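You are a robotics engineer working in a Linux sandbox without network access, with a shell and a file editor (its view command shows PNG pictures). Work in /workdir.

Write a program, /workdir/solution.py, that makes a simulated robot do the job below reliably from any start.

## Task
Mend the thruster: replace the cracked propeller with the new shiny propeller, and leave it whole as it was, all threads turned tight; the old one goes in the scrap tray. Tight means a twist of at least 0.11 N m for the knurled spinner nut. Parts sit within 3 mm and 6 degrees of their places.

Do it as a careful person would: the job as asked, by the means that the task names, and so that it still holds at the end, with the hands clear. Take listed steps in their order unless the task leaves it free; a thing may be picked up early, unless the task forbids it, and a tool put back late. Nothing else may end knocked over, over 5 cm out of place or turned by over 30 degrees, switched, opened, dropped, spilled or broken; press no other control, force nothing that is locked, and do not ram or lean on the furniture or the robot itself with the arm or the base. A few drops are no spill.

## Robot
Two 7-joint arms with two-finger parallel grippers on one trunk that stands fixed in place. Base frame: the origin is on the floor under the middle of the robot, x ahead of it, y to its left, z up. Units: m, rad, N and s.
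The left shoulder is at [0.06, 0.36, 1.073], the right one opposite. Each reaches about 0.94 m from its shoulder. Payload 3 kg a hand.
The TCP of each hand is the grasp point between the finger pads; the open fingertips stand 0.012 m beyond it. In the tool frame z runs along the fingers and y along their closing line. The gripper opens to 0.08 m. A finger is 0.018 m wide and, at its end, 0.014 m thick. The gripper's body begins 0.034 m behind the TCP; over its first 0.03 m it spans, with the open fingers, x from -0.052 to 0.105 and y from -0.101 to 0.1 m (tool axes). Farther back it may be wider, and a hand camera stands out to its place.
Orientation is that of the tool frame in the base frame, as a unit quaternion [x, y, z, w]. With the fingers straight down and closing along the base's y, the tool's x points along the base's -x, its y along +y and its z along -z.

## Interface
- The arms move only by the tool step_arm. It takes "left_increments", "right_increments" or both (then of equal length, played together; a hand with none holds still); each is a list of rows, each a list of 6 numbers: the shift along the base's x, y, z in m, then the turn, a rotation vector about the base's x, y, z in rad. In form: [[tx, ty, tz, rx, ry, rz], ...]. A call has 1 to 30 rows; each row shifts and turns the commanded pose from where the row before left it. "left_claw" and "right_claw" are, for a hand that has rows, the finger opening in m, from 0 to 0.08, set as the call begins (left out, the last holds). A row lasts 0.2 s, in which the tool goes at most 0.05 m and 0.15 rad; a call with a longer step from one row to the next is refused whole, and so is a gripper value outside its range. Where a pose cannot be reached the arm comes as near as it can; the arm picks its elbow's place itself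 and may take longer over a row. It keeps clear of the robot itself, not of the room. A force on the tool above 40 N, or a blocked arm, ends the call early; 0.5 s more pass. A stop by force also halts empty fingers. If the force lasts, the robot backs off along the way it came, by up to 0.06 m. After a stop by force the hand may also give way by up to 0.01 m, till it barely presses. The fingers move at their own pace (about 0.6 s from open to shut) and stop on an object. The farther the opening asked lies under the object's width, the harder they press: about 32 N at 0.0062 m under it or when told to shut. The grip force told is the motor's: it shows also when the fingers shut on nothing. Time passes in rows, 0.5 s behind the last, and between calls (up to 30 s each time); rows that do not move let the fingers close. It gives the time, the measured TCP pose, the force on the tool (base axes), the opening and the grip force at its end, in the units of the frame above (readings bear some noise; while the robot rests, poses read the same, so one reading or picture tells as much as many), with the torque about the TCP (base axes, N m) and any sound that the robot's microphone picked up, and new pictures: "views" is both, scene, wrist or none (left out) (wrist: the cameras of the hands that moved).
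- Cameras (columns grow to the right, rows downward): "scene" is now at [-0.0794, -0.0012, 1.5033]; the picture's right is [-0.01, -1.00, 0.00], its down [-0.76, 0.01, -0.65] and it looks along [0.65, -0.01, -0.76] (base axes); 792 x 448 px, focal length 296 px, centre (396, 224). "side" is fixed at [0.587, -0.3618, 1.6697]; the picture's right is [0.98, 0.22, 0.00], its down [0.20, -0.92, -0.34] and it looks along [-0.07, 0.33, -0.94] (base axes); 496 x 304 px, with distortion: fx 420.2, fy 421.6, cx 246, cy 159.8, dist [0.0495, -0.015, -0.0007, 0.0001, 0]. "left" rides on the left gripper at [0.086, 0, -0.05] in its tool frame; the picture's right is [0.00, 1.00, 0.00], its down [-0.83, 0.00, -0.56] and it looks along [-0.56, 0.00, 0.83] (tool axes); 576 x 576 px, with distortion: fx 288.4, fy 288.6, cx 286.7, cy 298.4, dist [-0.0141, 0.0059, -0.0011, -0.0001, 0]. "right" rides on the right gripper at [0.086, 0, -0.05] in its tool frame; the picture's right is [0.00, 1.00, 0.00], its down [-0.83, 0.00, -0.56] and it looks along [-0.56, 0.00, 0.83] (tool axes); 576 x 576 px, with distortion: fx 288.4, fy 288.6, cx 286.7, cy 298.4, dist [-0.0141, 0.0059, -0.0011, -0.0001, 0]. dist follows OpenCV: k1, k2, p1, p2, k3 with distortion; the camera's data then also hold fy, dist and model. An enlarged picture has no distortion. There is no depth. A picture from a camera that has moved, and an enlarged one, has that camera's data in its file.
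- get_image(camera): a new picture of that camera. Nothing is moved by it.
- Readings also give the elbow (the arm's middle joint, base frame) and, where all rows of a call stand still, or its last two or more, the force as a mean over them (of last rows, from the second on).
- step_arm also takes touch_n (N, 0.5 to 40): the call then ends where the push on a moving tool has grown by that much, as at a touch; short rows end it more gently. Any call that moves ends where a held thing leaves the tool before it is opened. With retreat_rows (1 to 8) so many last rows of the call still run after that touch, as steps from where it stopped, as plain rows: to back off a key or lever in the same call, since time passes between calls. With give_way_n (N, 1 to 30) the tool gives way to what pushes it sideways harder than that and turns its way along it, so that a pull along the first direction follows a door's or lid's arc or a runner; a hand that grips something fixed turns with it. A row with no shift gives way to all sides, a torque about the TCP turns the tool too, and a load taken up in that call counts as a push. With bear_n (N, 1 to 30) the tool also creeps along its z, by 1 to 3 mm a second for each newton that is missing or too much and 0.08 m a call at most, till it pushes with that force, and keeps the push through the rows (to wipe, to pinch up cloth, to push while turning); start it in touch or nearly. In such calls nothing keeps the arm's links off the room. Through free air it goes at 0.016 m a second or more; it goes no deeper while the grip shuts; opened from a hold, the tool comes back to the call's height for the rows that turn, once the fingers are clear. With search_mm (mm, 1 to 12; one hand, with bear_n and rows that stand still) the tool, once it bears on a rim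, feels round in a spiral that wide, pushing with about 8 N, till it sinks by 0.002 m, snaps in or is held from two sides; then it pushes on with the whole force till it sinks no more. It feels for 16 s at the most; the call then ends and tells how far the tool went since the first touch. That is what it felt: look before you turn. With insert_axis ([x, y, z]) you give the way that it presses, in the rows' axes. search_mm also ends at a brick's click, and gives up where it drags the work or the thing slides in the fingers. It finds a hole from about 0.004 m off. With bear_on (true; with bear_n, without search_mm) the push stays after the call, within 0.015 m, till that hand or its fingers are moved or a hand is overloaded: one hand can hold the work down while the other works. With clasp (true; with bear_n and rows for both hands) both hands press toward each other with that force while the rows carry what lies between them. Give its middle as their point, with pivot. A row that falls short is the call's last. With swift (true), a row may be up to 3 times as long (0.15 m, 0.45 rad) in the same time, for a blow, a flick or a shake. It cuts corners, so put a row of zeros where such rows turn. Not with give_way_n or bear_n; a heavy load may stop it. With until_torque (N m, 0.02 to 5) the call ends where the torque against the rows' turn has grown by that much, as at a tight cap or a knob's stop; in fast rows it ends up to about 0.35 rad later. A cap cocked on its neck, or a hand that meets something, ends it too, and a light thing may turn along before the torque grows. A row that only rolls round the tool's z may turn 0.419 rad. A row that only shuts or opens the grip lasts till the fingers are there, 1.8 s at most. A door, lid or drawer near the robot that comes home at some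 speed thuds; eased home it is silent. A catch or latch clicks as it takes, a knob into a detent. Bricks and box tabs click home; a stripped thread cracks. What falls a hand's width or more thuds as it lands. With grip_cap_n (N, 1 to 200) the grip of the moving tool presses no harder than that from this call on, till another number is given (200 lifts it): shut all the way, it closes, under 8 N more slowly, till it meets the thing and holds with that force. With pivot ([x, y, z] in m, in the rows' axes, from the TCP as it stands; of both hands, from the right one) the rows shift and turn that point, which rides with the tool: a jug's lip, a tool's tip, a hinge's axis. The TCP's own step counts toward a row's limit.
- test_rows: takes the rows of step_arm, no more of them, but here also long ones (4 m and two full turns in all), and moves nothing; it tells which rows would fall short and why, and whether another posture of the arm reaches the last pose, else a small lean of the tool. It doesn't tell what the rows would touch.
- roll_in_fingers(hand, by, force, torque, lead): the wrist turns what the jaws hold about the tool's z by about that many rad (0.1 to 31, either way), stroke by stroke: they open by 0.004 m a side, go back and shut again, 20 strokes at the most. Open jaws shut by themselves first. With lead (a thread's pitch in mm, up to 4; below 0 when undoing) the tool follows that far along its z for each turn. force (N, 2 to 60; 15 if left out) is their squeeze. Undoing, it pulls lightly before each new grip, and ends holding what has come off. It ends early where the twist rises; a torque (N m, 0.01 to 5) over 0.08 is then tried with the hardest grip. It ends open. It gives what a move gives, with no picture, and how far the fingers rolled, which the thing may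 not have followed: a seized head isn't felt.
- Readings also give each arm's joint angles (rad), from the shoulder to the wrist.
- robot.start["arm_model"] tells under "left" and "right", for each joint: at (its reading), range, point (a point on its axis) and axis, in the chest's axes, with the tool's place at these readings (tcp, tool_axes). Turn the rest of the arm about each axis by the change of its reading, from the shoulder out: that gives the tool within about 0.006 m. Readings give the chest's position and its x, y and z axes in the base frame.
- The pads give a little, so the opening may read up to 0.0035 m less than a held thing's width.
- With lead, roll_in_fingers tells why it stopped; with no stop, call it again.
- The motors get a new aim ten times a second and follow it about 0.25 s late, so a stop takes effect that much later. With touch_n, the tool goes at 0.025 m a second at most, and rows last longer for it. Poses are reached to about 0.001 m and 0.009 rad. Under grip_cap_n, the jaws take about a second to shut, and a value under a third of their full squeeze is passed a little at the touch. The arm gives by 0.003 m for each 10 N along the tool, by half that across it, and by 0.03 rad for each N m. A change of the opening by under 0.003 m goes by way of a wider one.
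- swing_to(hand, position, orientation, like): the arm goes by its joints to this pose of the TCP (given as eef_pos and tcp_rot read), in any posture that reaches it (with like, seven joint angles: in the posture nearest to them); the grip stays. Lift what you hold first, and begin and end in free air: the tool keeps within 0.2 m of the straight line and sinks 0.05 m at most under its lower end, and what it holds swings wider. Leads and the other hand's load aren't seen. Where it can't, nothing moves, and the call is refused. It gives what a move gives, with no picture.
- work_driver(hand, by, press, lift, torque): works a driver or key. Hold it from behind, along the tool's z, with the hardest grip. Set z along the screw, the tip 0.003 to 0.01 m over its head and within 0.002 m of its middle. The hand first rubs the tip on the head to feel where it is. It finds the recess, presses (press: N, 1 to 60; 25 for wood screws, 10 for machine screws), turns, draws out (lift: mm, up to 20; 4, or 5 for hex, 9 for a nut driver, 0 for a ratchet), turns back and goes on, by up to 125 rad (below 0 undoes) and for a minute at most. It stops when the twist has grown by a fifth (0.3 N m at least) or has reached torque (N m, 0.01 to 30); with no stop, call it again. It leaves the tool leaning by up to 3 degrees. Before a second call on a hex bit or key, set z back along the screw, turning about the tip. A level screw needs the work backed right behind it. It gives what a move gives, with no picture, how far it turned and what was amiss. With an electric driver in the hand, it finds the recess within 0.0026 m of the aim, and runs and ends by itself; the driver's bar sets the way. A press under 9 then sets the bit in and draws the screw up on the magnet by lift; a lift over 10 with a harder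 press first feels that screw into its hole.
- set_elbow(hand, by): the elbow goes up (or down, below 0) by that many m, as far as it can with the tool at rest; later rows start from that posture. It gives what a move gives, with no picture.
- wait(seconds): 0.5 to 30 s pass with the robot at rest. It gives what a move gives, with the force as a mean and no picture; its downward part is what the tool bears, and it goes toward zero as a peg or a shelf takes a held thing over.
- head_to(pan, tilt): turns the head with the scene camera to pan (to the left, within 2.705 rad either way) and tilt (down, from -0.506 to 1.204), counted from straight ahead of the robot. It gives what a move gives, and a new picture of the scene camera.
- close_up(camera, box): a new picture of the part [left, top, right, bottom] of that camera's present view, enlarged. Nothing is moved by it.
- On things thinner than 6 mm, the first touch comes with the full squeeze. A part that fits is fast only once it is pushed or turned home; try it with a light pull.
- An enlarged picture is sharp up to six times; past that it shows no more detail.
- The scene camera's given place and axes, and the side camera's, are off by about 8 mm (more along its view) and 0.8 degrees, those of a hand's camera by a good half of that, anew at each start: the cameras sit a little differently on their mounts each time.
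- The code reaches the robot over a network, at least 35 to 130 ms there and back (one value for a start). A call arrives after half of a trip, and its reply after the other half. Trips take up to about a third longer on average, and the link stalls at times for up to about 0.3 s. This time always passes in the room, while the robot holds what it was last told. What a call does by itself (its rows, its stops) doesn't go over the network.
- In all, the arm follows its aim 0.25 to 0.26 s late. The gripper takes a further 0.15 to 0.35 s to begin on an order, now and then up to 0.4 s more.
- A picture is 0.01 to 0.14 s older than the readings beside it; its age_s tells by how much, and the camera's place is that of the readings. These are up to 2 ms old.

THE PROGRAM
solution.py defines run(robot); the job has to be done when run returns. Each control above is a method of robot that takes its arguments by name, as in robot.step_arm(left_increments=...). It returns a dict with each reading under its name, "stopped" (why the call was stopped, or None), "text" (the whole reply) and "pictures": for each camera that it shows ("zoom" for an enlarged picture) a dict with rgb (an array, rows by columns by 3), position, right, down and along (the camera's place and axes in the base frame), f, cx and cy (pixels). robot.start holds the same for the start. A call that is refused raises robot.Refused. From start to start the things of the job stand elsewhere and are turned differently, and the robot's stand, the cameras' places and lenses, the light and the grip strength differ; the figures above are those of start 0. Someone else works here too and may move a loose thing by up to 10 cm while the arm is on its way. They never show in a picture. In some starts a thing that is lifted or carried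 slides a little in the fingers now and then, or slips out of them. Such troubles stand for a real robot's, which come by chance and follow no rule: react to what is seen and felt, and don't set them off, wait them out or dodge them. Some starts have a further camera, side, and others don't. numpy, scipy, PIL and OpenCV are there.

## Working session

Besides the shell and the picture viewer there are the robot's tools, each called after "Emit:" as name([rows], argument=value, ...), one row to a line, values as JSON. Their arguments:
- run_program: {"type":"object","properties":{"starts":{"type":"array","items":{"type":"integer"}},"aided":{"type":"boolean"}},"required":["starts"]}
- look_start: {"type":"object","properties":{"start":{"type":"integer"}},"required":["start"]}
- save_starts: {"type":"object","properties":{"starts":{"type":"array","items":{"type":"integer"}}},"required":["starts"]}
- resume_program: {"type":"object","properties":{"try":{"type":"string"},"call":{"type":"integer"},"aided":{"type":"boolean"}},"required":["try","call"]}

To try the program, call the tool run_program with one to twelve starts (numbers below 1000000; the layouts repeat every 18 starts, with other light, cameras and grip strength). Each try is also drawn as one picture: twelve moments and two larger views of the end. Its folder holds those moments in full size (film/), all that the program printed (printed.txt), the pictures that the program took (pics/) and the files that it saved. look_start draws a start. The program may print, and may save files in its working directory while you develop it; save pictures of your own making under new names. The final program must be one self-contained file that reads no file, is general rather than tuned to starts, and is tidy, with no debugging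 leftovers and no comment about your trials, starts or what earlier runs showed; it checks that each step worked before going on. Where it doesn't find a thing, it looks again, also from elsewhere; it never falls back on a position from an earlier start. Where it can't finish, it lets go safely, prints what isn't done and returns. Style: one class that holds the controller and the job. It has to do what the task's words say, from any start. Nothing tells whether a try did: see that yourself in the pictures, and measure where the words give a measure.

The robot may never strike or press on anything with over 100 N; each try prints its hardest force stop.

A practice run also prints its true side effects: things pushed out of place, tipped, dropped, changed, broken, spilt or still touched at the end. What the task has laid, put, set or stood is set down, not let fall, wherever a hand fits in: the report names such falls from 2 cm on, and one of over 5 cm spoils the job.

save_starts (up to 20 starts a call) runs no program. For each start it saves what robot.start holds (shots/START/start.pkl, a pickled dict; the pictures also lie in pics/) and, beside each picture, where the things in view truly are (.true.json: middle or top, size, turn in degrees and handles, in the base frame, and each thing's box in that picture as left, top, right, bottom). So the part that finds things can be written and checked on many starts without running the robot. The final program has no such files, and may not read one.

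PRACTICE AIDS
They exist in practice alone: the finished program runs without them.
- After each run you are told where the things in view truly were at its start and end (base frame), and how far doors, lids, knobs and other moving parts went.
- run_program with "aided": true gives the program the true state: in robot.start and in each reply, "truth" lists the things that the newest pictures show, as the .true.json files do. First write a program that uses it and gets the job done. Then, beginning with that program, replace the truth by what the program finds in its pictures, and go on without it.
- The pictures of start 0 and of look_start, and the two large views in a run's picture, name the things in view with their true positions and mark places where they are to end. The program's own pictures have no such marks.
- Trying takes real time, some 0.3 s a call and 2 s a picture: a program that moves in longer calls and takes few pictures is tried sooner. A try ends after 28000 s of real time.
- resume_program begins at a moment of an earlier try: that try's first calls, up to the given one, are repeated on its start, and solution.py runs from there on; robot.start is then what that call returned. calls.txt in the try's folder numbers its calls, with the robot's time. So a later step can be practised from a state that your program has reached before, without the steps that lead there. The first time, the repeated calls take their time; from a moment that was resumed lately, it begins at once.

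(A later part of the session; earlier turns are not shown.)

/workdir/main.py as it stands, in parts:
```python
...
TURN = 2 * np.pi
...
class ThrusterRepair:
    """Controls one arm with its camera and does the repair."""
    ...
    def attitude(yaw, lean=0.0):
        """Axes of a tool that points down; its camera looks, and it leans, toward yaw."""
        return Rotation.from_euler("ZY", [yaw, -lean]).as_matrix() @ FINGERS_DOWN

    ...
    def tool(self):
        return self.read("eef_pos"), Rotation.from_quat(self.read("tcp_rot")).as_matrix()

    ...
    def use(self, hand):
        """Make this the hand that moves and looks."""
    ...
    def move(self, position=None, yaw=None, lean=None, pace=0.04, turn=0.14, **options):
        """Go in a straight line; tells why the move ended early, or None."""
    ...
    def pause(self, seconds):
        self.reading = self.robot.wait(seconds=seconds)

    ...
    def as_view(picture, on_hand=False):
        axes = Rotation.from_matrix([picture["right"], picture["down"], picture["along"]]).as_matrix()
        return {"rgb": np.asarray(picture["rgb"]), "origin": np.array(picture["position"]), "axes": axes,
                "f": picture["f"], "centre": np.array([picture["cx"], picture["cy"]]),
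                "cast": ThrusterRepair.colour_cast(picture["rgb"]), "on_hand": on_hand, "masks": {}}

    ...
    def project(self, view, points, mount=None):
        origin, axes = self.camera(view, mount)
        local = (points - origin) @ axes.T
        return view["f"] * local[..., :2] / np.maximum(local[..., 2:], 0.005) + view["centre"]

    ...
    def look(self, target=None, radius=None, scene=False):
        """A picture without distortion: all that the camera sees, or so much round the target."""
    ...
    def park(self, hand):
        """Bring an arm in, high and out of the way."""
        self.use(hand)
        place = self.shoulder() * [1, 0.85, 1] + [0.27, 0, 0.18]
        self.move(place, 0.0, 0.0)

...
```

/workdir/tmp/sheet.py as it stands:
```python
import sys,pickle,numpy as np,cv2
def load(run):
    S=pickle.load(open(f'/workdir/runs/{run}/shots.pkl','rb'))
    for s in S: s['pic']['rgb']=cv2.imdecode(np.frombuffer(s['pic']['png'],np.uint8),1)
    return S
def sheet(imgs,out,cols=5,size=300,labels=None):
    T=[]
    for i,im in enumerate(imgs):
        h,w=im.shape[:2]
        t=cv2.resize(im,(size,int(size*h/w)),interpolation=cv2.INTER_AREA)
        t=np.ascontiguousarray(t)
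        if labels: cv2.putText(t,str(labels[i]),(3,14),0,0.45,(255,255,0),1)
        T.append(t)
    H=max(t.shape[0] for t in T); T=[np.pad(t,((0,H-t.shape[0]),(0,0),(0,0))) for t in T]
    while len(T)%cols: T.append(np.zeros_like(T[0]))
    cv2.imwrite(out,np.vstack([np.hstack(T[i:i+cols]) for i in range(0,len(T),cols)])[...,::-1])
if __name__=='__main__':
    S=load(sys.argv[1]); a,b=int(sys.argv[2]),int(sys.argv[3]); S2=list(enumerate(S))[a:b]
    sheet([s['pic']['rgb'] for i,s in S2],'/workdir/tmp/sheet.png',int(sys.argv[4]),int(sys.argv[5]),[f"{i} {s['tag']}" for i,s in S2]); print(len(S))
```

Emit:
run_program(starts=[1,2,4,5,8,10,12,14,15,16,17,9], aided=true)

```text
start 1: the program ran to its end; ended at 466 s after 331 calls; force stops 0; side effects: none; picture: runs/018_start1/film.png
truly, at the start (base frame, m): shiny propeller middle [0.716, -0.241, 0.753], turned 150.0 degrees; knurled spinner nut middle [0.566, -0.071, 0.825], turned -45.0 degrees; duct guard middle [0.566, -0.071, 0.823], turned -45.0 degrees; cracked propeller middle [0.57, -0.075, 0.801], turned -45.0 degrees; scrap tray top [0.421, -0.027, 0.744], turned -16.0 degrees; thruster leaflet middle [0.679, 0.068, 0.873], turned -46.0 degrees; scrap tray middle [0.421, -0.027, 0.752], turned -16.0 degrees
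truly, at the end (base frame, m): shiny propeller middle [0.56, -0.072, 0.801], turned -164.0 degrees; knurled spinner nut middle [0.566, -0.071, 0.825], turned 140.0 degrees; duct guard middle [0.566, -0.071, 0.823], turned -46.0 degrees; cracked propeller middle [0.426, -0.03, 0.757], turned -45.0 degrees; scrap tray top [0.421, -0.027, 0.744], turned -16.0 degrees; thruster leaflet middle [0.679, 0.068, 0.873], turned -46.0 degrees; scrap tray middle [0.421, -0.027, 0.752], turned -16.0 degrees
The thruster is mended.

start 2: the program ran to its end; ended at 477 s after 339 calls; force stops 0; side effects: none; picture: runs/018_start2/film.png
truly, at the start (base frame, m): shiny propeller middle [0.713, -0.246, 0.753], turned 89.0 degrees; knurled spinner nut middle [0.672, -0.035, 0.825], turned -45.0 degrees; duct guard middle [0.672, -0.035, 0.823], turned -45.0 degrees; cracked propeller middle [0.676, -0.039, 0.801], turned -45.0 degrees; scrap tray top [0.525, 0.059, 0.744], turned -53.0 degrees; thruster leaflet middle [0.803, 0.078, 0.873], turned -46.0 degrees; scrap tray middle [0.525, 0.059, 0.752], turned -53.0 degrees
truly, at the end (base frame, m): shiny propeller middle [0.673, -0.03, 0.801], turned 76.0 degrees; knurled spinner nut middle [0.672, -0.035, 0.825], turned -152.0 degrees; duct guard middle [0.672, -0.035, 0.823], turned -45.0 degrees; cracked propeller middle [0.529, 0.057, 0.757], turned -24.0 degrees; scrap tray top [0.525, 0.059, 0.744], turned -53.0 degrees; thruster leaflet middle [0.803, 0.078, 0.873], turned -46.0 degrees; scrap tray middle [0.525, 0.059, 0.752], turned -53.0 degrees
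The thruster is mended.

start 4: the program ran to its end; ended at 512 s after 374 calls; force stops 0; side effects: none; picture: runs/018_start4/film.png
truly, at the start (base frame, m): shiny propeller middle [0.687, -0.192, 0.753], turned -89.0 degrees; knurled spinner nut middle [0.672, -0.035, 0.825], turned -45.0 degrees; duct guard middle [0.672, -0.035, 0.823], turned -45.0 degrees; cracked propeller middle [0.676, -0.039, 0.801], turned -45.0 degrees; scrap tray top [0.54, 0.051, 0.744], turned -37.0 degrees; thruster leaflet middle [0.795, 0.087, 0.873], turned -45.0 degrees; scrap tray middle [0.54, 0.051, 0.752], turned -37.0 degrees
truly, at the end (base frame, m): shiny propeller middle [0.676, -0.04, 0.801], turned -45.0 degrees; knurled spinner nut middle [0.672, -0.035, 0.825], turned -110.0 degrees; duct guard middle [0.672, -0.035, 0.823], turned -46.0 degrees; cracked propeller middle [0.543, 0.045, 0.757], turned -65.0 degrees; scrap tray top [0.54, 0.051, 0.744], turned -37.0 degrees; thruster leaflet middle [0.795, 0.087, 0.873], turned -45.0 degrees; scrap tray middle [0.54, 0.051, 0.752], turned -37.0 degrees
Trouble: the nut slipped out of the fingers
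The thruster is mended.

start 5: the program ran to its end; ended at 331 s after 255 calls; force stops 0; side effects: none; picture: runs/018_start5/film.png
truly, at the start (base frame, m): shiny propeller middle [0.636, -0.273, 0.753], turned -148.0 degrees; knurled spinner nut middle [0.566, -0.071, 0.825], turned -45.0 degrees; duct guard middle [0.566, -0.071, 0.823], turned -45.0 degrees; cracked propeller middle [0.57, -0.075, 0.801], turned -45.0 degrees; scrap tray top [0.415, -0.046, 0.744], turned -16.0 degrees; thruster leaflet middle [0.68, 0.063, 0.873], turned -46.0 degrees; scrap tray middle [0.415, -0.046, 0.752], turned -16.0 degrees
truly, at the end (base frame, m): shiny propeller middle [0.596, -0.026, 0.768], turned 170.0 degrees; knurled spinner nut middle [0.662, -0.191, 0.751], turned -112.0 degrees; duct guard middle [0.532, -0.206, 0.782], turned -51.0 degrees; cracked propeller middle [0.418, -0.05, 0.757], turned -46.0 degrees; scrap tray top [0.415, -0.046, 0.744], turned -16.0 degrees; thruster leaflet middle [0.68, 0.063, 0.873], turned -46.0 degrees; scrap tray middle [0.415, -0.046, 0.752], turned -16.0 degrees
Trouble: the new propeller has tilted in the fingers
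Trouble: there is no room for the hand at the new propeller
Trouble: there is no room for the hand at the new propeller
Trouble: there is no room for the hand at the new propeller
Trouble: there is no room for the hand at the new propeller
Not done: fit the new propeller; screw the nut on tight; snap the guard back on

start 8: the program ran to its end; ended at 507 s after 386 calls; force stops 0; side effects: none; picture: runs/018_start8/film.png
truly, at the start (base frame, m): shiny propeller middle [0.742, -0.184, 0.753], turned 114.0 degrees; knurled spinner nut middle [0.601, -0.035, 0.825], turned -45.0 degrees; duct guard middle [0.601, -0.035, 0.823], turned -45.0 degrees; cracked propeller middle [0.605, -0.039, 0.801], turned -45.0 degrees; scrap tray top [0.464, 0.023, 0.744], turned -51.0 degrees; thruster leaflet middle [0.726, 0.078, 0.873], turned -46.0 degrees; scrap tray middle [0.464, 0.023, 0.752], turned -51.0 degrees
truly, at the end (base frame, m): shiny propeller middle [0.603, -0.03, 0.801], turned 74.0 degrees; knurled spinner nut middle [0.601, -0.035, 0.825], turned 124.0 degrees; duct guard middle [0.601, -0.035, 0.823], turned -45.0 degrees; cracked propeller middle [0.468, 0.02, 0.757], turned -44.0 degrees; scrap tray top [0.464, 0.023, 0.744], turned -51.0 degrees; thruster leaflet middle [0.726, 0.078, 0.873], turned -46.0 degrees; scrap tray middle [0.464, 0.023, 0.752], turned -51.0 degrees
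The thruster is mended.

start 10: the program ran to its end; ended at 302 s after 226 calls; force stops 0; side effects: none; picture: runs/018_start10/film.png
truly, at the start (base frame, m): shiny propeller middle [0.79, -0.147, 0.753], turned 0.0 degrees; knurled spinner nut middle [0.636, 0.0, 0.825], turned -45.0 degrees; duct guard middle [0.636, 0.0, 0.823], turned -45.0 degrees; cracked propeller middle [0.641, -0.004, 0.801], turned -45.0 degrees; scrap tray top [0.487, 0.065, 0.744], turned -55.0 degrees; thruster leaflet middle [0.768, 0.114, 0.873], turned -45.0 degrees; scrap tray middle [0.487, 0.065, 0.752], turned -55.0 degrees
truly, at the end (base frame, m): shiny propeller middle [0.72, -0.075, 0.753], turned -9.0 degrees; knurled spinner nut middle [0.519, -0.067, 0.751], turned 175.0 degrees; duct guard middle [0.653, -0.145, 0.782], turned -45.0 degrees; cracked propeller middle [0.49, 0.061, 0.757], turned -47.0 degrees; scrap tray top [0.487, 0.065, 0.744], turned -55.0 degrees; thruster leaflet middle [0.768, 0.114, 0.873], turned -45.0 degrees
Trouble: the new propeller slipped out of the fingers
Trouble: there is no room for the hand at the new propeller
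Trouble: there is no room for the hand at the new propeller
Trouble: there is no room for the hand at the new propeller
Trouble: there is no room for the hand at the new propeller
Not done: fit the new propeller; screw the nut on tight; snap the guard back on

start 12: the program ran to its end; ended at 370 s after 265 calls; force stops 0; side effects: none; picture: runs/018_start12/film.png
truly, at the start (base frame, m): shiny propeller middle [0.631, -0.134, 0.753], turned -126.0 degrees; knurled spinner nut middle [0.636, 0.0, 0.825], turned -45.0 degrees; duct guard middle [0.636, 0.0, 0.823], turned -45.0 degrees; cracked propeller middle [0.641, -0.004, 0.801], turned -45.0 degrees; scrap tray top [0.465, 0.065, 0.744], turned -30.0 degrees; thruster leaflet middle [0.776, 0.1, 0.873], turned -47.0 degrees; scrap tray middle [0.465, 0.065, 0.752], turned -30.0 degrees
truly, at the end (base frame, m): shiny propeller middle [0.664, 0.037, 0.788], turned -4.0 degrees; knurled spinner nut middle [0.514, -0.057, 0.751], turned 174.0 degrees; duct guard middle [0.755, -0.185, 0.782], turned -45.0 degrees; cracked propeller middle [0.469, 0.06, 0.757], turned -47.0 degrees; scrap tray top [0.466, 0.065, 0.744], turned -30.0 degrees; thruster leaflet middle [0.776, 0.1, 0.873], turned -47.0 degrees; scrap tray middle [0.466, 0.065, 0.752], turned -30.0 degrees
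Trouble: the new propeller does not go onto the shaft
Trouble: there is no room for the hand at the new propeller
Trouble: there is no room for the hand at the new propeller
Trouble: there is no room for the hand at the new propeller
Trouble: there is no room for the hand at the new propeller
Not done: fit the new propeller; screw the nut on tight; snap the guard back on

start 14: the program ran to its end; ended at 493 s after 366 calls; force stops 0; side effects: none; picture: runs/018_start14/film.png
truly, at the start (base frame, m): shiny propeller middle [0.702, -0.117, 0.753], turned -85.0 degrees; knurled spinner nut middle [0.672, 0.035, 0.825], turned -45.0 degrees; duct guard middle [0.672, 0.035, 0.823], turned -45.0 degrees; cracked propeller middle [0.676, 0.031, 0.801], turned -45.0 degrees; scrap tray top [0.523, 0.083, 0.744], turned -12.0 degrees; scrap tray middle [0.523, 0.083, 0.752], turned -12.0 degrees; thruster leaflet middle [0.779, 0.168, 0.873], turned -42.0 degrees
truly, at the end (base frame, m): shiny propeller middle [0.676, 0.032, 0.801], turned -38.0 degrees; knurled spinner nut middle [0.672, 0.035, 0.825], turned 127.0 degrees; duct guard middle [0.672, 0.035, 0.823], turned -46.0 degrees; cracked propeller middle [0.519, 0.078, 0.757], turned -126.0 degrees; scrap tray top [0.523, 0.083, 0.744], turned -12.0 degrees; thruster leaflet middle [0.779, 0.168, 0.873], turned -42.0 degrees; scrap tray middle [0.523, 0.083, 0.752], turned -12.0 degrees
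The thruster is mended.

start 15: the program ran to its end; ended at 475 s after 344 calls; force stops 0; side effects: none; picture: runs/018_start15/film.png
truly, at the start (base frame, m): shiny propeller middle [0.541, -0.085, 0.753], turned -123.0 degrees; knurled spinner nut middle [0.636, 0.0, 0.825], turned -45.0 degrees; duct guard middle [0.636, 0.0, 0.823], turned -45.0 degrees; cracked propeller middle [0.641, -0.004, 0.801], turned -45.0 degrees; scrap tray top [0.453, 0.034, 0.744], turned -33.0 degrees; thruster leaflet middle [0.78, 0.115, 0.873], turned -45.0 degrees; scrap tray middle [0.453, 0.034, 0.752], turned -33.0 degrees
truly, at the end (base frame, m): shiny propeller middle [0.64, -0.004, 0.801], turned -44.0 degrees; knurled spinner nut middle [0.636, 0.0, 0.825], turned -177.0 degrees; duct guard middle [0.636, 0.0, 0.823], turned -46.0 degrees; cracked propeller middle [0.457, 0.03, 0.757], turned -35.0 degrees; scrap tray top [0.453, 0.035, 0.744], turned -33.0 degrees; thruster leaflet middle [0.78, 0.115, 0.873], turned -45.0 degrees; scrap tray middle [0.453, 0.035, 0.752], turned -33.0 degrees
The thruster is mended.

start 16: the program ran to its end; ended at 446 s after 327 calls; force stops 0; side effects: none; picture: runs/018_start16/film.png
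truly, at the start (base frame, m): shiny propeller middle [0.756, -0.181, 0.753], turned -25.0 degrees; knurled spinner nut middle [0.707, 0.0, 0.825], turned -45.0 degrees; duct guard middle [0.707, 0.0, 0.823], turned -45.0 degrees; cracked propeller middle [0.711, -0.004, 0.801], turned -45.0 degrees; scrap tray top [0.529, 0.023, 0.744], turned -55.0 degrees; thruster leaflet middle [0.81, 0.145, 0.873], turned -47.0 degrees; scrap tray middle [0.529, 0.023, 0.752], turned -55.0 degrees
truly, at the end (base frame, m): shiny propeller middle [0.711, -0.004, 0.801], turned -45.0 degrees; knurled spinner nut middle [0.707, 0.0, 0.825], turned -167.0 degrees; duct guard middle [0.707, 0.0, 0.823], turned -47.0 degrees; cracked propeller middle [0.533, 0.02, 0.757], turned -55.0 degrees; scrap tray top [0.529, 0.023, 0.744], turned -55.0 degrees; thruster leaflet middle [0.81, 0.145, 0.873], turned -47.0 degrees; scrap tray middle [0.529, 0.023, 0.752], turned -55.0 degrees
The thruster is mended.

start 17: the program ran to its end; ended at 553 s after 403 calls; force stops 0; side effects: none; picture: runs/018_start17/film.png
truly, at the start (base frame, m): shiny propeller middle [0.583, -0.143, 0.753], turned 15.0 degrees; knurled spinner nut middle [0.636, 0.0, 0.825], turned -45.0 degrees; duct guard middle [0.636, 0.0, 0.823], turned -45.0 degrees; cracked propeller middle [0.641, -0.004, 0.801], turned -45.0 degrees; scrap tray top [0.478, 0.064, 0.744], turned -33.0 degrees; scrap tray middle [0.478, 0.064, 0.752], turned -33.0 degrees; thruster leaflet middle [0.79, 0.098, 0.873], turned -46.0 degrees
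truly, at the end (base frame, m): shiny propeller middle [0.637, 0.006, 0.801], turned 76.0 degrees; knurled spinner nut middle [0.636, 0.0, 0.825], turned -87.0 degrees; duct guard middle [0.636, 0.0, 0.823], turned -45.0 degrees; cracked propeller middle [0.481, 0.06, 0.757], turned -45.0 degrees; scrap tray top [0.478, 0.064, 0.744], turned -33.0 degrees; thruster leaflet middle [0.79, 0.098, 0.873], turned -46.0 degrees; scrap tray middle [0.478, 0.064, 0.752], turned -33.0 degrees
Trouble: the nut slipped out of the fingers
The thruster is mended.

start 9: the program ran to its end; ended at 500 s after 360 calls; force stops 0; side effects: none; picture: runs/018_start9/film.png
truly, at the start (base frame, m): shiny propeller middle [0.705, 0.436, 0.753], turned -95.0 degrees; knurled spinner nut middle [0.55, 0.45, 0.825], turned 0.0 degrees; duct guard middle [0.55, 0.45, 0.823], turned 0.0 degrees; cracked propeller middle [0.556, 0.45, 0.801], turned 0.0 degrees; scrap tray top [0.395, 0.379, 0.744], turned 17.0 degrees; thruster leaflet middle [0.523, 0.62, 0.873], turned 2.0 degrees; scrap tray middle [0.395, 0.379, 0.752], turned 17.0 degrees
truly, at the end (base frame, m): shiny propeller middle [0.556, 0.45, 0.801], turned 0.0 degrees; knurled spinner nut middle [0.55, 0.45, 0.825], turned -36.0 degrees; duct guard middle [0.55, 0.45, 0.823], turned 0.0 degrees; cracked propeller middle [0.401, 0.379, 0.757], turned -2.0 degrees; scrap tray top [0.395, 0.379, 0.744], turned 17.0 degrees; thruster leaflet middle [0.523, 0.62, 0.873], turned 2.0 degrees; scrap tray middle [0.395, 0.379, 0.752], turned 17.0 degrees
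The thruster is mended.
```

```bash
cd /workdir; for s in 5 10 12; do echo == $s; sed -n '/STEP fit_new/,$p' runs/018_start$s/log.txt | grep -v " m1 " | cut -c1-145 | awk '/no room/{print;exit}{print}' | tail -n +3 | tail -27; done
```

```text
== 5
 243.2  m6 [ 0.5643 -0.0722  0.8647] y-256 F [ 0  0 -1] M 0.0 w 0.0175   
 244.2 FIT new [24] 0.74 [ 0.5648 -0.073   0.8382] tilt 2 yaw -45 err [-0.5 -1.5  2.2] dyaw -0 ttilt 1
 249.0  m2 [ 0.5652 -0.0699  0.8537] y-256 F [0 0 0] M -0.02 w 0.0175   
 250.9  m15 [ 0.5659 -0.0702  0.8511] y-256 F [ 0 -1 -1] M -0.03 w 0.0175 {'touch_n': 5} the force on the tool changed by as much as was  
 258.5  m3 [ 0.5655 -0.0718  0.8161] y-256 F [0 1 0] M 0.02 w 0.0175 {'bear_n': 8, 'search_mm': 4} it sank and bears again, or is held from two s
 259.6 FIT new [25] 0.44 [ 0.5667 -0.0755  0.7908] tilt 5 yaw -46 err [-0.1 -3.3  2.7] dyaw -2 ttilt 0
 261.2  m5 [ 0.5653 -0.0703  0.8608] y-256 F [0 0 1] M -0.01 w 0.0175   
 263.2 FIT new [26] 0.59 [ 0.5662 -0.0711  0.8385] tilt 10 yaw -45 err [ 0.2 -2.9  2.3] dyaw -2 ttilt 5
 268.8  m15 [ 0.5645 -0.0643  0.8517] y-256 F [1 1 0] M 0.0 w 0.0175 {'touch_n': 5} the force on the tool changed by as much as was  
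 273.3  m3 [ 0.5652 -0.0681  0.842 ] y-256 F [1 0 1] M 0.0 w 0.0173 {'bear_n': 8, 'search_mm': 4} it sank and bears again, or is held from two si
 274.3 FIT new [27] 0.59 [ 0.5669 -0.0749  0.8168] tilt 13 yaw -45 err [-0.1 -3.   2.5] dyaw -1 ttilt 9
 275.4  m2 [ 0.5646 -0.0648  0.8603] y-256 F [ 0  0 -1] M 0.02 w 0.0173   
 277.9 FIT new [28] 0.66 [ 0.5661 -0.0707  0.8402] tilt 14 yaw -44 err [ 0.1 -2.4  2.8] dyaw -1 ttilt 11
 277.9 TROUBLE the new propeller has tilted in the fingers
 280.1  m2 [ 0.5625 -0.0584  0.8991] y-255 F [0 0 0] M 0.01 w 0.032   
 281.9  m6 [ 0.6416 -0.2706  0.8908] y-255 F [0 0 0] M 0.01 w 0.0799   
 285.4  m9 [ 0.6408 -0.27    0.8903] y36 F [0 0 0] M 0.02 w 0.0799   
 286.4 UPR(0s) new [29, 30] 0.00 [ 0.6409 -0.2709  0.7405] tilt 0 yaw 0 err [  39.  -243.8  -14.5] dyaw -50 ttilt 52
 286.4 TIP(0s) new [29, 30] 0.00 [ 0.6317 -0.2709  0.7443] tilt 45 yaw 0 err [  39.  -243.8  -14.5] dyaw -50 ttilt 52
 289.7  m12 [ 0.6404 -0.2705  1.1212] y36 F [ 0  1 -1] M -0.03 w 0.0799   
 291.2  m5 [ 0.5004 -0.178   1.1206] y30 F [-1  0 -1] M -0.01 w 0.0799   
 293.7  m4 [ 0.4412 -0.074   1.1208] y30 F [0 0 0] M -0.01 w 0.0799   
 297.2  m8 [ 0.6006 -0.0274  0.8905] y30 F [0 0 0] M -0.04 w 0.0799   
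 300.6  m9 [ 0.6011 -0.0272  0.8903] y-261 F [ 0  0 -1] M -0.03 w 0.0799   
 301.7 UPR(0s) new [33, 34] 0.67 [ 0.5887 -0.027   0.7563] tilt 52 yaw 66 err [-3.  -0.1 -3.6] dyaw 16 ttilt 52
 301.7 TIP(2s) new [33, 34] 0.68 [ 0.5887 -0.027   0.7564] tilt 52 yaw -75 err [-3.  -0.1 -3.6] dyaw -5 ttilt 52
 301.7 TROUBLE there is no room for the hand at the new propeller
== 10
 236.2  m9 [ 0.7854 -0.1483  0.8901] y61 F [1 0 1] M 0.05 w 0.0801   
 237.3 UPR(0s) new [20, 21] 0.96 [ 0.785  -0.1476  0.7406] tilt 0 yaw -0 err [ 1.1 -0.6  0.6] dyaw -0 ttilt 0
 239.3  m3 [ 0.7859 -0.1485  0.8899] y80 F [0 0 0] M 0.04 w 0.037   
 240.7  m4 [ 0.7859 -0.1479  0.7976] y80 F [1 0 0] M -0.02 w 0.037   
 242.2 FIT new [22] 0.99 [ 0.7854 -0.1478  0.7407] tilt 0 yaw 120 err [ 1.4 -0.8  0.7] dyaw -0 ttilt 0
 244.1  m5 [ 0.7851 -0.148   0.7669] y80 F [0 0 0] M 0.0 w 0.037 {'touch_n': 6}  
 245.6 FIT new [23] 0.85 [ 0.7852 -0.1481  0.741 ] tilt 0 yaw 120 err [ 1.3 -1.1  1. ] dyaw 0 ttilt 0
 250.0  m5 [ 0.7831 -0.1506  0.8655] y80 F [0 0 0] M 0.02 w 0.017   
 252.3  m6 [0.6363 0.0009 0.8675] y34 F [-1  0 -1] M -0.02 w 0.0002  the held thing left the tool; the commanded pose ['heard: thud']
 254.8 TROUBLE the new propeller slipped out of the fingers
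 255.8  m2 [0.6366 0.0012 0.9021] y34 F [0 0 0] M -0.01 w 0.0002   
 260.6  m9 [0.6364 0.0019 0.8913] y-257 F [0 0 0] M -0.01 w 0.0796   
 261.6 UPR(0s) new [24, 25] 0.00 [0.6363 0.0008 0.7405] tilt 0 yaw 0 err [-77.8  74.9   0.5] dyaw 9 ttilt 0
 261.6 TIP(0s) new [24, 25] 0.00 [0.6271 0.0008 0.7443] tilt 45 yaw 0 err [-77.8  74.9   0.5] dyaw 9 ttilt 0
 265.0  m12 [0.6373 0.0007 1.1209] y-257 F [ 1  0 -1] M 0.01 w 0.0796   
 267.3  m9 [ 0.5755 -0.1083  1.1214] y32 F [0 0 0] M 0.01 w 0.0796   
 269.8  m4 [ 0.5121 -0.009   1.1221] y32 F [ 0 -1  1] M 0.0 w 0.0796   
 273.2  m8 [ 0.7143 -0.0788  0.8885] y32 F [0 0 0] M -0.02 w 0.0796   
 276.8  m9 [ 0.7141 -0.0779  0.8918] y-259 F [ 0  0 -1] M -0.04 w 0.0796   
 277.8 UPR(0s) new [28, 29] 0.96 [ 0.7146 -0.074   0.7398] tilt 0 yaw -9 err [ 0.5  0.1 -0.2] dyaw -0 ttilt 0
 277.8 TROUBLE there is no room for the hand at the new propeller
== 12
 276.4 FIT new [24] 0.61 [ 0.6376 -0.0036  0.7905] tilt 4 yaw 75 err [ 0.2 -4.1  2.4] dyaw -1 ttilt 0
 278.1  m5 [0.636  0.0014 0.858 ] y-258 F [ 0 -1 -1] M 0.0 w 0.0167   
 280.1 FIT new [25] 0.64 [ 0.6367 -0.0018  0.8379] tilt 8 yaw 75 err [ 0.2 -3.3  2.7] dyaw -2 ttilt 3
 286.3  m15 [0.6349 0.007  0.851 ] y-258 F [ 0 -1  1] M -0.03 w 0.0167 {'touch_n': 5} the force on the tool changed by as much as was  
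 293.8  m3 [0.6367 0.0002 0.8154] y-257 F [0 0 1] M 0.01 w 0.0167 {'bear_n': 8, 'search_mm': 4} it sank and bears again, or is held from two sid 
 294.9 FIT new [26] 0.60 [ 0.6385 -0.0052  0.7908] tilt 7 yaw 75 err [ 1.  -3.8  2.7] dyaw -3 ttilt 1
 296.7  m5 [0.6351 0.0058 0.8601] y-257 F [ 1  0 -1] M 0.0 w 0.0167   
 298.8 FIT new [27] 0.60 [0.6365 0.0008 0.8399] tilt 8 yaw 74 err [ 1.  -3.7  2.8] dyaw -4 ttilt 4
 304.0  m2 [0.6338 0.0053 0.8521] y-257 F [0 0 0] M -0.02 w 0.0167   
 306.0  m15 [0.6348 0.0056 0.8512] y-257 F [1 0 1] M 0.01 w 0.0167 {'touch_n': 5} the force on the tool changed by as much as was  
 312.9  m3 [0.6365 0.0004 0.8154] y-257 F [-1  0  1] M -0.05 w 0.0167 {'bear_n': 8, 'search_mm': 4} it sank and bears again, or is held from two 
 314.0 FIT new [28] 0.60 [ 0.6382 -0.005   0.7911] tilt 7 yaw 75 err [ 0.6 -3.7  3. ] dyaw -3 ttilt 1
 315.7  m5 [0.6365 0.0051 0.859 ] y-257 F [ 0  0 -1] M -0.02 w 0.0167   
 315.7 TROUBLE the new propeller does not go onto the shaft
 317.9  m2 [0.6353 0.0066 0.8932] y-257 F [1 0 0] M 0.01 w 0.0317   
 319.4  m4 [ 0.6343 -0.1277  0.8914] y-258 F [0 0 0] M -0.01 w 0.0801   
 323.0  m9 [ 0.6344 -0.13    0.8906] y34 F [0 0 1] M 0.0 w 0.0801   
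 324.1 UPR(0s) new [29, 30] 0.00 [ 0.6336 -0.1297  0.7403] tilt 0 yaw 0 err [ -24.4 -167.1  -34.7] dyaw 4 ttilt 116
 324.1 TIP(0s) new [29, 30] 0.00 [ 0.6244 -0.1297  0.7441] tilt 45 yaw 0 err [ -24.4 -167.1  -34.7] dyaw 4 ttilt 116
 327.4  m12 [ 0.634  -0.1307  1.122 ] y34 F [-1  0  0] M 0.01 w 0.0801   
 328.4  m2 [ 0.574  -0.1105  1.12  ] y32 F [0 0 0] M -0.03 w 0.0801   
 331.0  m4 [ 0.5102 -0.0083  1.12  ] y32 F [ 0 -1  0] M 0.01 w 0.0801   
 334.4  m7 [0.6578 0.0329 0.889 ] y32 F [0 0 2] M 0.02 w 0.0801   
 338.0  m9 [0.6596 0.0339 0.89  ] y-259 F [1 0 0] M -0.02 w 0.0801   
 339.1 UPR(0s) new [33, 34] 0.33 [0.654  0.0406 0.7678] tilt 14 yaw -13 err [-1.   4.  -7.6] dyaw -9 ttilt 116
 339.1 TIP(2s) new [33, 34] 0.99 [0.6599 0.0257 0.7965] tilt 116 yaw -156 err [ 0.1 -0.2  2.9] dyaw -32 ttilt 116
 339.1 TROUBLE there is no room for the hand at the new propeller
```

```bash
cd /workdir; python tmp/show.py 400 4 018_start5:24,25 018_start12:23,24 018_start5:24,25:m 018_start12:23,24:m 018_start5:33 018_start10:28 018_start12:33,34; for s in 1 2 4 5 8 9 12 14 15 16 17; do echo $s $(sed -n '/STEP fit_new/,/STEP refit_nut/p' runs/018_start$s/log.txt | grep "FIT new" | tail -n +3 | head -2 | sed 's/.*\] \(0\.[0-9]*\) \[.*tilt \([0-9]*\) yaw.*err \(.*\) dyaw.*ttilt/\1 t\2 \3 tt/'); done
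```

```text
1 0.67 t1 [0.7 0. 0.6] tt 0 0.62 t1 [ 0.8 -0.3 0.8] tt 0
2 0.67 t1 [-0.7 0.3 0. ] tt 1 0.64 t1 [-0.7 -0.4 0.3] tt 0
4 0.78 t1 [ 0. -0.5 1.7] tt 0 0.79 t1 [-0.2 -0.6 1.3] tt 1
5 0.74 t2 [-0.5 -1.5 2.2] tt 1 0.44 t5 [-0.1 -3.3 2.7] tt 0
8 0.80 t1 [0.5 0.1 0.7] tt 0 0.64 t39 [-1.1 -0.5 0.3] tt 39
9 0.66 t1 [-2.1 -0.2 0.3] tt 0 0.64 t1 [-2.2 0.1 0.7] tt 0
12 0.68 t2 [ 0.6 -3.1 1.8] tt 0 0.61 t4 [ 0.2 -4.1 2.4] tt 0
14 0.79 t0 [ 0.2 -0.3 1.1] tt 0 0.65 t1 [0.7 0.2 0.4] tt 0
15 0.68 t3 [-0.3 -2.2 0.7] tt 0 0.59 t6 [ 0.4 -3.3 2.1] tt 0
16 0.75 t2 [ 0.1 -1. 0.7] tt 0 0.68 t3 [ 0.6 -1.9 1.6] tt 1
17 0.85 t0 [0.4 0.2 0.5] tt 0 0.68 t1 [ 0.6 -0.4 1. ] tt 0
```

View /workdir/tmp/sheet.png

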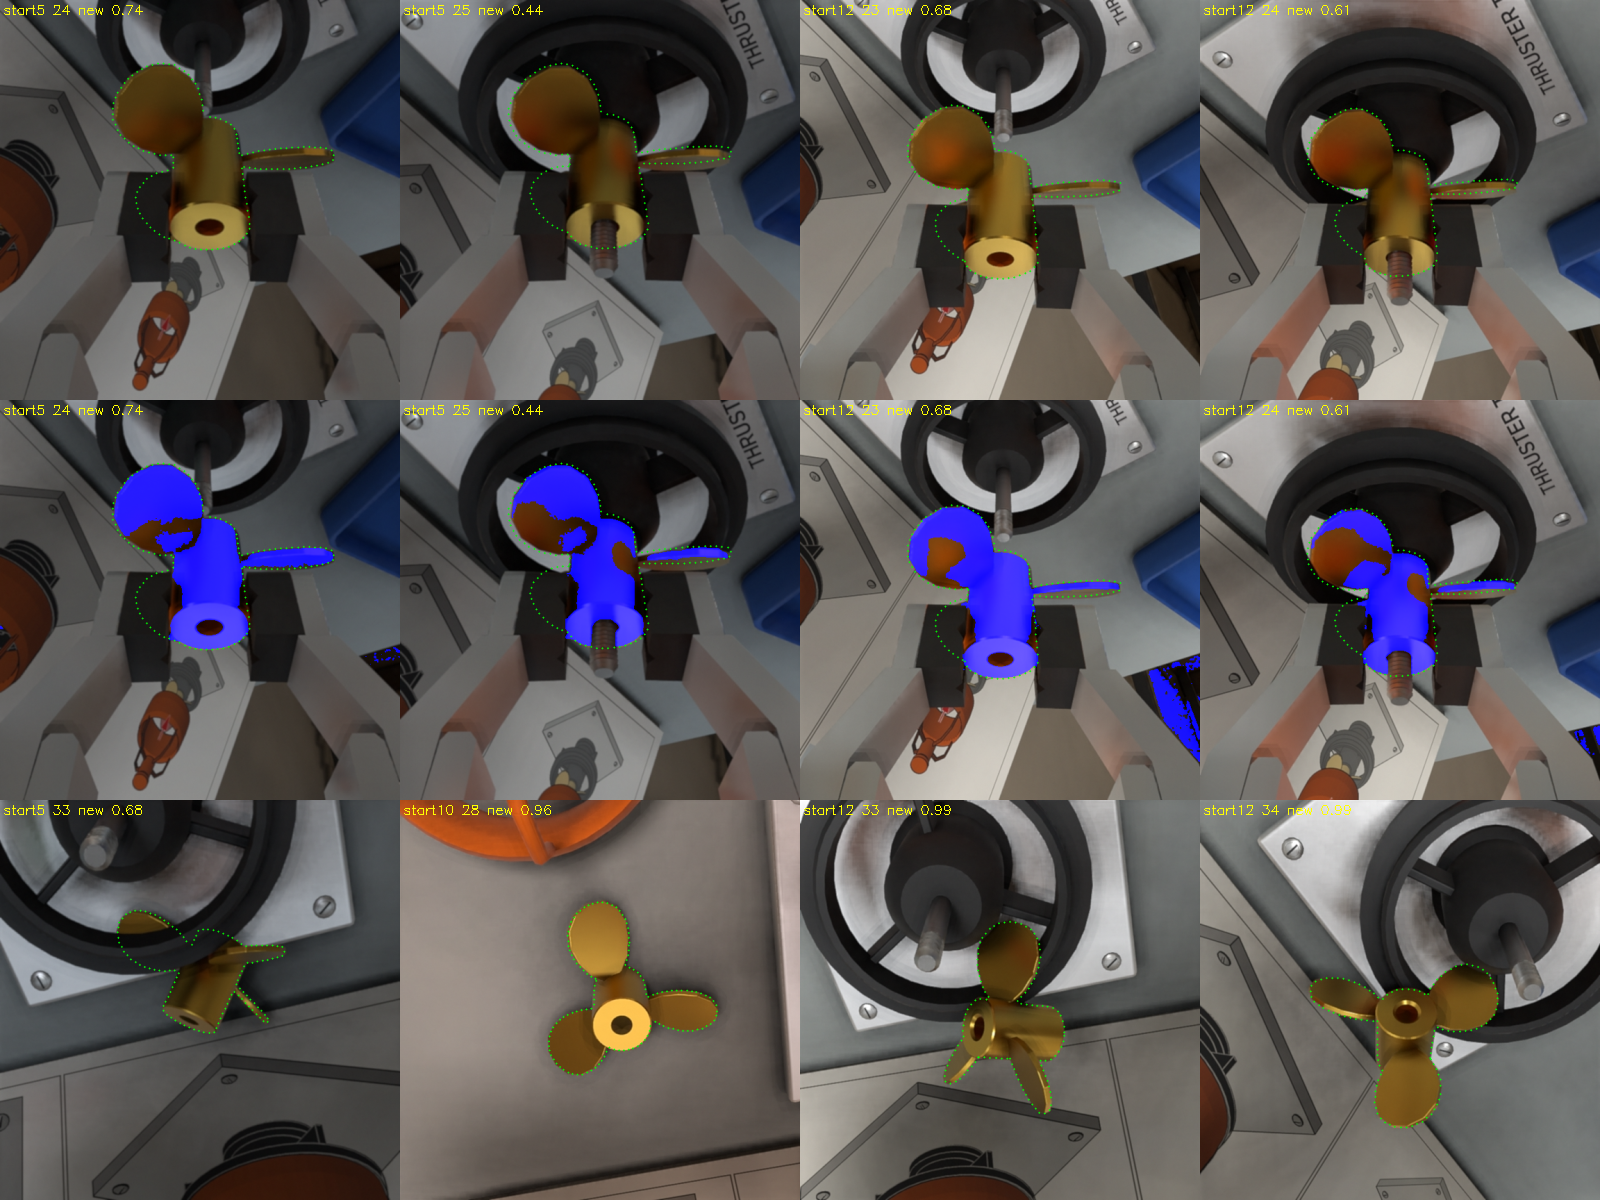

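```bash
cd /workdir; sed -n '/STEP fit_new/,/STEP refit_nut/p' runs/018_start8/log.txt | grep -v " m1 " | cut -c1-135 | sed -n '9,24p'; echo; grep -B3 "TROUBLE the nut slipped" runs/018_start{4,17}/log.txt -h | cut -c1-135; ls runs/018_start10/film | head -20; python - <<'EOF'
import cv2,numpy as np,sys
sys.path.insert(0,'tmp')
from sheet import sheet
a=cv2.imread('start0/pics/000_scene.png')[...,::-1]; b=cv2.imread('start0/pics/000_side.png')[...,::-1]
import glob
F=sorted(glob.glob('runs/018_start10/film/*'))
c=cv2.imread(F[6])[...,::-1]; d=cv2.imread(F[3])[...,::-1]; print(c.shape)
im=np.vstack([np.hstack([cv2.resize(a,(792,448)),cv2.resize(b,(792,448))]),np.hstack([cv2.resize(c,(792,448)),cv2.resize(d,(792,448))])])
cv2.imwrite('tmp/sheet.png',im[...,::-1])
EOF
```

```text
 239.9  m3 [ 0.7434 -0.1887  0.8909] y80 F [0 0 0] M 0.01 w 0.0368   
 245.2  m9 [ 0.7432 -0.1881  0.8903] y11 F [ 1 -1  0] M 0.0 w 0.0799   
 246.2 UPR(0s) new [22, 23] 0.16 [ 0.7238 -0.1631  0.7283] tilt 102 yaw 125 err [ 24.5 -16.3 -27.4] dyaw 10 ttilt 0
 246.2 TIP(1s) new [22, 23] 0.31 [ 0.7209 -0.1711  0.7538] tilt 171 yaw 54 err [ 11.  -19.4 -12. ] dyaw 59 ttilt 0
 250.1  m12 [ 0.7442 -0.1888  1.12  ] y11 F [0 0 0] M -0.02 w 0.0799   
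 252.6  m6 [ 0.5361 -0.1438  1.1222] y31 F [-1  1 -1] M -0.02 w 0.0799   
 254.8  m3 [ 0.4736 -0.0394  1.1209] y31 F [ 1 -1  0] M 0.05 w 0.0799   
 259.2  m9 [ 0.7068 -0.151   0.8914] y31 F [ 0  0 -1] M 0.01 w 0.0799   
 262.6  m9 [ 0.7065 -0.1512  0.8903] y-260 F [-1  0  0] M -0.03 w 0.0799   
 263.6 UPR(0s) new [26, 27] 0.97 [ 0.7124 -0.1501  0.7399] tilt 1 yaw -5 err [ 0.8  0.4 -0.1] dyaw 0 ttilt 0
 266.6  m10 [ 0.7201 -0.1416  0.8915] y40 F [1 0 1] M -0.02 w 0.037   
 268.0  m4 [ 0.7199 -0.1413  0.795 ] y40 F [0 0 0] M 0.03 w 0.037   
 269.5 FIT new [28] 0.93 [ 0.7124 -0.1503  0.7403] tilt 1 yaw -5 err [0.8 0.2 0.3] dyaw 0 ttilt 0
 271.3  m5 [ 0.7132 -0.148   0.7671] y40 F [0 0 0] M -0.01 w 0.037 {'touch_n': 6}  
 272.9 FIT new [29] 0.80 [ 0.7121 -0.1505  0.7407] tilt 1 yaw -5 err [0.5 0.1 0.7] dyaw 0 ttilt 0
 277.1 SPOT new [ 0.716 -0.28   0.   ]

 178.1 FIT nut [10] 0.75 [ 0.7683 -0.2159  0.8375] tilt 1 yaw -110 err [ 0.5 -0.2  1.5] dyaw -0 ttilt 0
 179.2  m1 [ 0.7689 -0.2165  0.8506] y-259 F [ 0  0 -1] M 0.0 w 0.022   
 181.8  m21 [ 0.7691 -0.2161  0.8088] y-259 F [0 1 0] M -0.01 w 0.0 {'touch_n': 3} the held thing left the tool; the commanded pose 
 184.4 TROUBLE the nut slipped out of the fingers
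--
 173.8 SPOT nut [ 0.516 -0.063  0.   ]
 174.7  m1 [ 0.6367 -0.0003  0.8506] y-145 F [ 1  0 -1] M 0.0 w 0.023   
 175.9  m20 [ 0.6299 -0.004   0.8547] y-157 F [ 0 -1  2] M 0.01 w 0.0  the held thing left the tool; the commanded pose 
 178.5 TROUBLE the nut slipped out of the fingers
00_0s.png
01_20s.png
02_44s.png
03_64s.png
04_83s.png
05_102s.png
06_128s.png
07_150s.png
08_184s.png
09_217s.png
10_270s.png
11_302s.png
(400, 640, 3)
```

View /workdir/tmp/sheet.png

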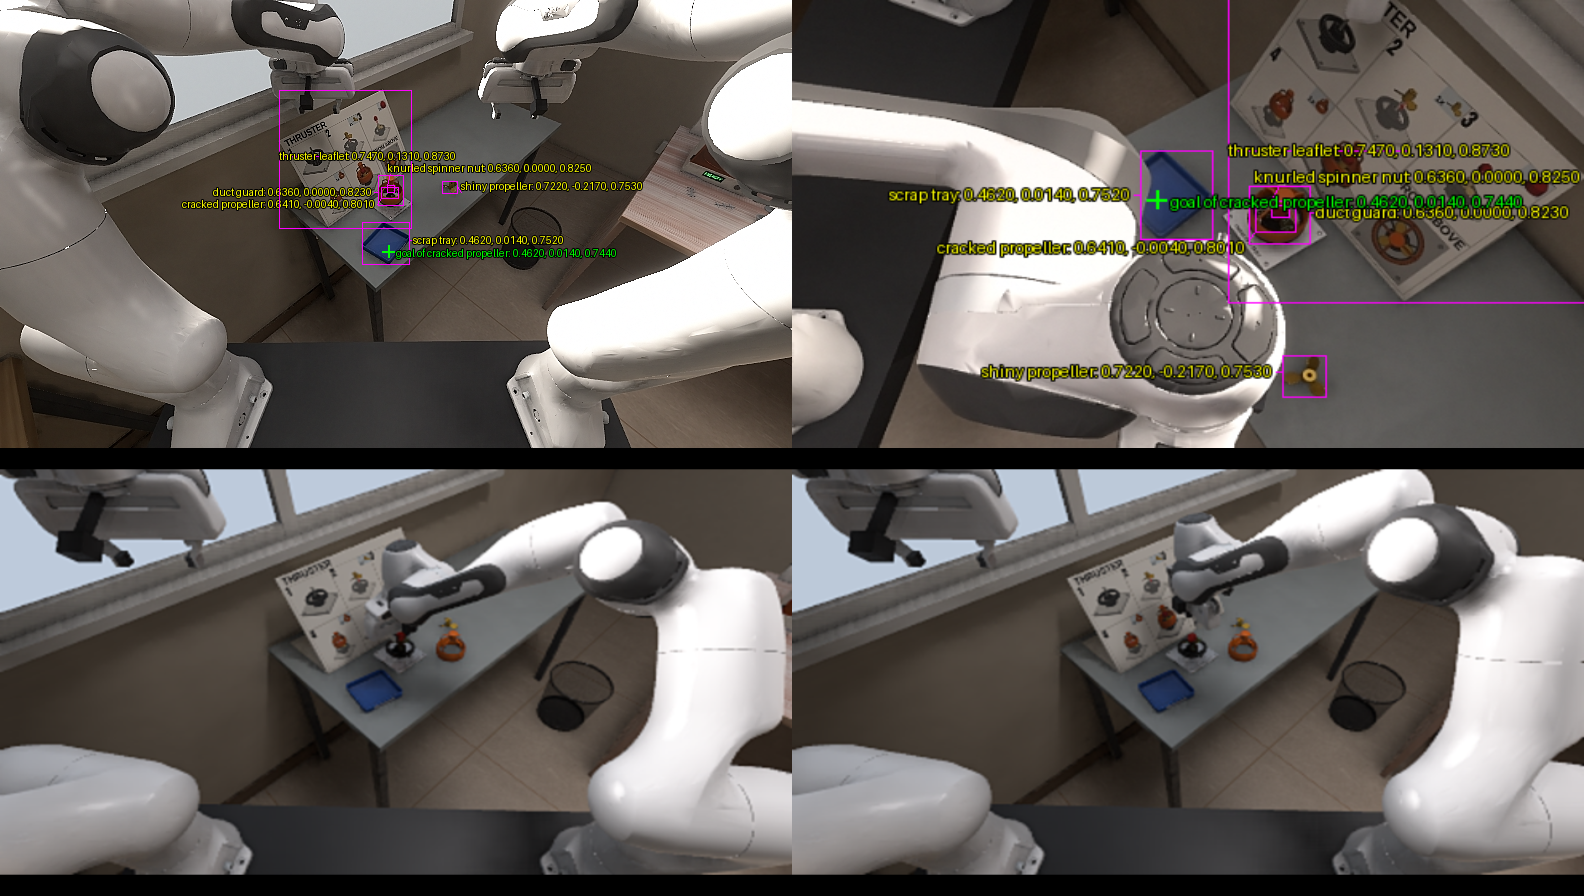

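```bash
cd /workdir; cat main.py > solution.py; cat >> solution.py <<'EOF'

def run(robot):
    j=ThrusterRepair(robot); j.park('left'); j.use('right')
    j.scene=j.as_view(robot.head_to(pan=-0.25,tilt=0.3)['pictures']['scene'])
    ims=[]
    for yaw in (-0.25,-0.25+TURN/4,-0.25+TURN/2):
        j.move(np.array([0.42,-0.125,1.40]),yaw,opening=0.03); j.pause(1)
        p,A=j.tool(); v=j.look(p-0.05*A[:,2],0.115,scene=True); im=cv2.resize(v['rgb'],None,fx=1.5,fy=1.5)
        def ln(a,b,c): cv2.line(im,*[tuple((1.5*j.project(v,p+A@np.array(q))).astype(int).tolist()) for q in (a,b)],c,1)
        side=abs(yaw-1.32)<.1
        for s in np.arange(-0.12,0.121,0.02):
            q=lambda u,z:[u,0,z] if side else [0,u,z]
            ln(q(s,0.012),q(s,-0.14),(0,255,0) if abs(s)>1e-6 else (255,0,0))
        for z in (0.012,0,-0.02,-0.034,-0.064,-0.1): ln(q(-.12,z),q(.12,z),(0,255,255))
        ims.append(im[:660,:660]); print(p,im.shape)
    cv2.imwrite('hand.png',np.hstack([cv2.resize(i,(660,660)) for i in ims])[...,::-1])
EOF
```

```text
(no output)
```

Emit:
run_program(starts=[2], aided=true)

```text
start 2: the program ran to its end; ended at 18 s after 11 calls; force stops 0; side effects: none; picture: runs/019_start2/film.png
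truly, at the start (base frame, m): shiny propeller middle [0.713, -0.246, 0.753], turned 89.0 degrees; knurled spinner nut middle [0.672, -0.035, 0.825], turned -45.0 degrees; duct guard middle [0.672, -0.035, 0.823], turned -45.0 degrees; cracked propeller middle [0.676, -0.039, 0.801], turned -45.0 degrees; scrap tray top [0.525, 0.059, 0.744], turned -53.0 degrees; thruster leaflet middle [0.803, 0.078, 0.873], turned -46.0 degrees; scrap tray middle [0.525, 0.059, 0.752], turned -53.0 degrees
truly, at the end (base frame, m): shiny propeller middle [0.713, -0.246, 0.753], turned 89.0 degrees; knurled spinner nut middle [0.672, -0.035, 0.825], turned -45.0 degrees; duct guard middle [0.672, -0.035, 0.823], turned -45.0 degrees; cracked propeller middle [0.676, -0.039, 0.801], turned -45.0 degrees; scrap tray top [0.525, 0.059, 0.744], turned -53.0 degrees
[ 0.4189 -0.1252  1.4016] (672, 1188, 3)
[ 0.4199 -0.1257  1.4014] (672, 1188, 3)
[ 0.4197 -0.1261  1.4004] (672, 1188, 3)
```

```bash
cd /workdir; ls runs/019_start2/pics; python - <<'EOF'
import cv2,json,glob,numpy as np
from main import *
j=ThrusterRepair.__new__(ThrusterRepair)
F=sorted(glob.glob('runs/019_start2/pics/*zoom*.png')); ims=[]
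for f,yaw,p in zip(F,(-0.25,-0.25+TURN/4,-0.25+TURN/2),([0.4189,-0.1252,1.4016],[0.4199,-0.1257,1.4014],[0.4197,-0.1261,1.4004])):
    d=json.load(open(f[:-4]+'.json')); d['rgb']=cv2.imread(f); v=j.as_view(d); A=j.attitude(yaw); p=np.array(p)
    im=cv2.resize(v['rgb'],None,fx=1.5,fy=1.5); im=np.clip(im.astype(float)*1.3,0,255).astype(np.uint8)
    def ln(a,b,c): cv2.line(im,*[tuple((1.5*j.project(v,p+A@np.array(q))).astype(int).tolist()) for q in (a,b)],c,1)
    side=abs(yaw-1.32)<.1
    q=lambda u,z:[u,0,z] if side else [0,u,z]
    for s in np.arange(-0.12,0.121,0.02): ln(q(s,0.012),q(s,-0.14),(0,200,0) if abs(s)>1e-6 else (0,0,255))
    for z in (0.012,0,-0.02,-0.034,-0.064,-0.1): ln(q(-.12,z),q(.12,z),(255,255,0))
    ims.append(im[:,264:264+660])
cv2.imwrite('tmp/sheet.png',np.hstack(ims))
EOF
```

```text
000_left.json
000_left.png
000_right.json
000_right.png
000_scene.json
000_scene.png
000_side.json
000_side.png
002_scene.json
002_scene.png
005_zoom.json
005_zoom.png
009_zoom.json
009_zoom.png
013_zoom.json
013_zoom.png
```

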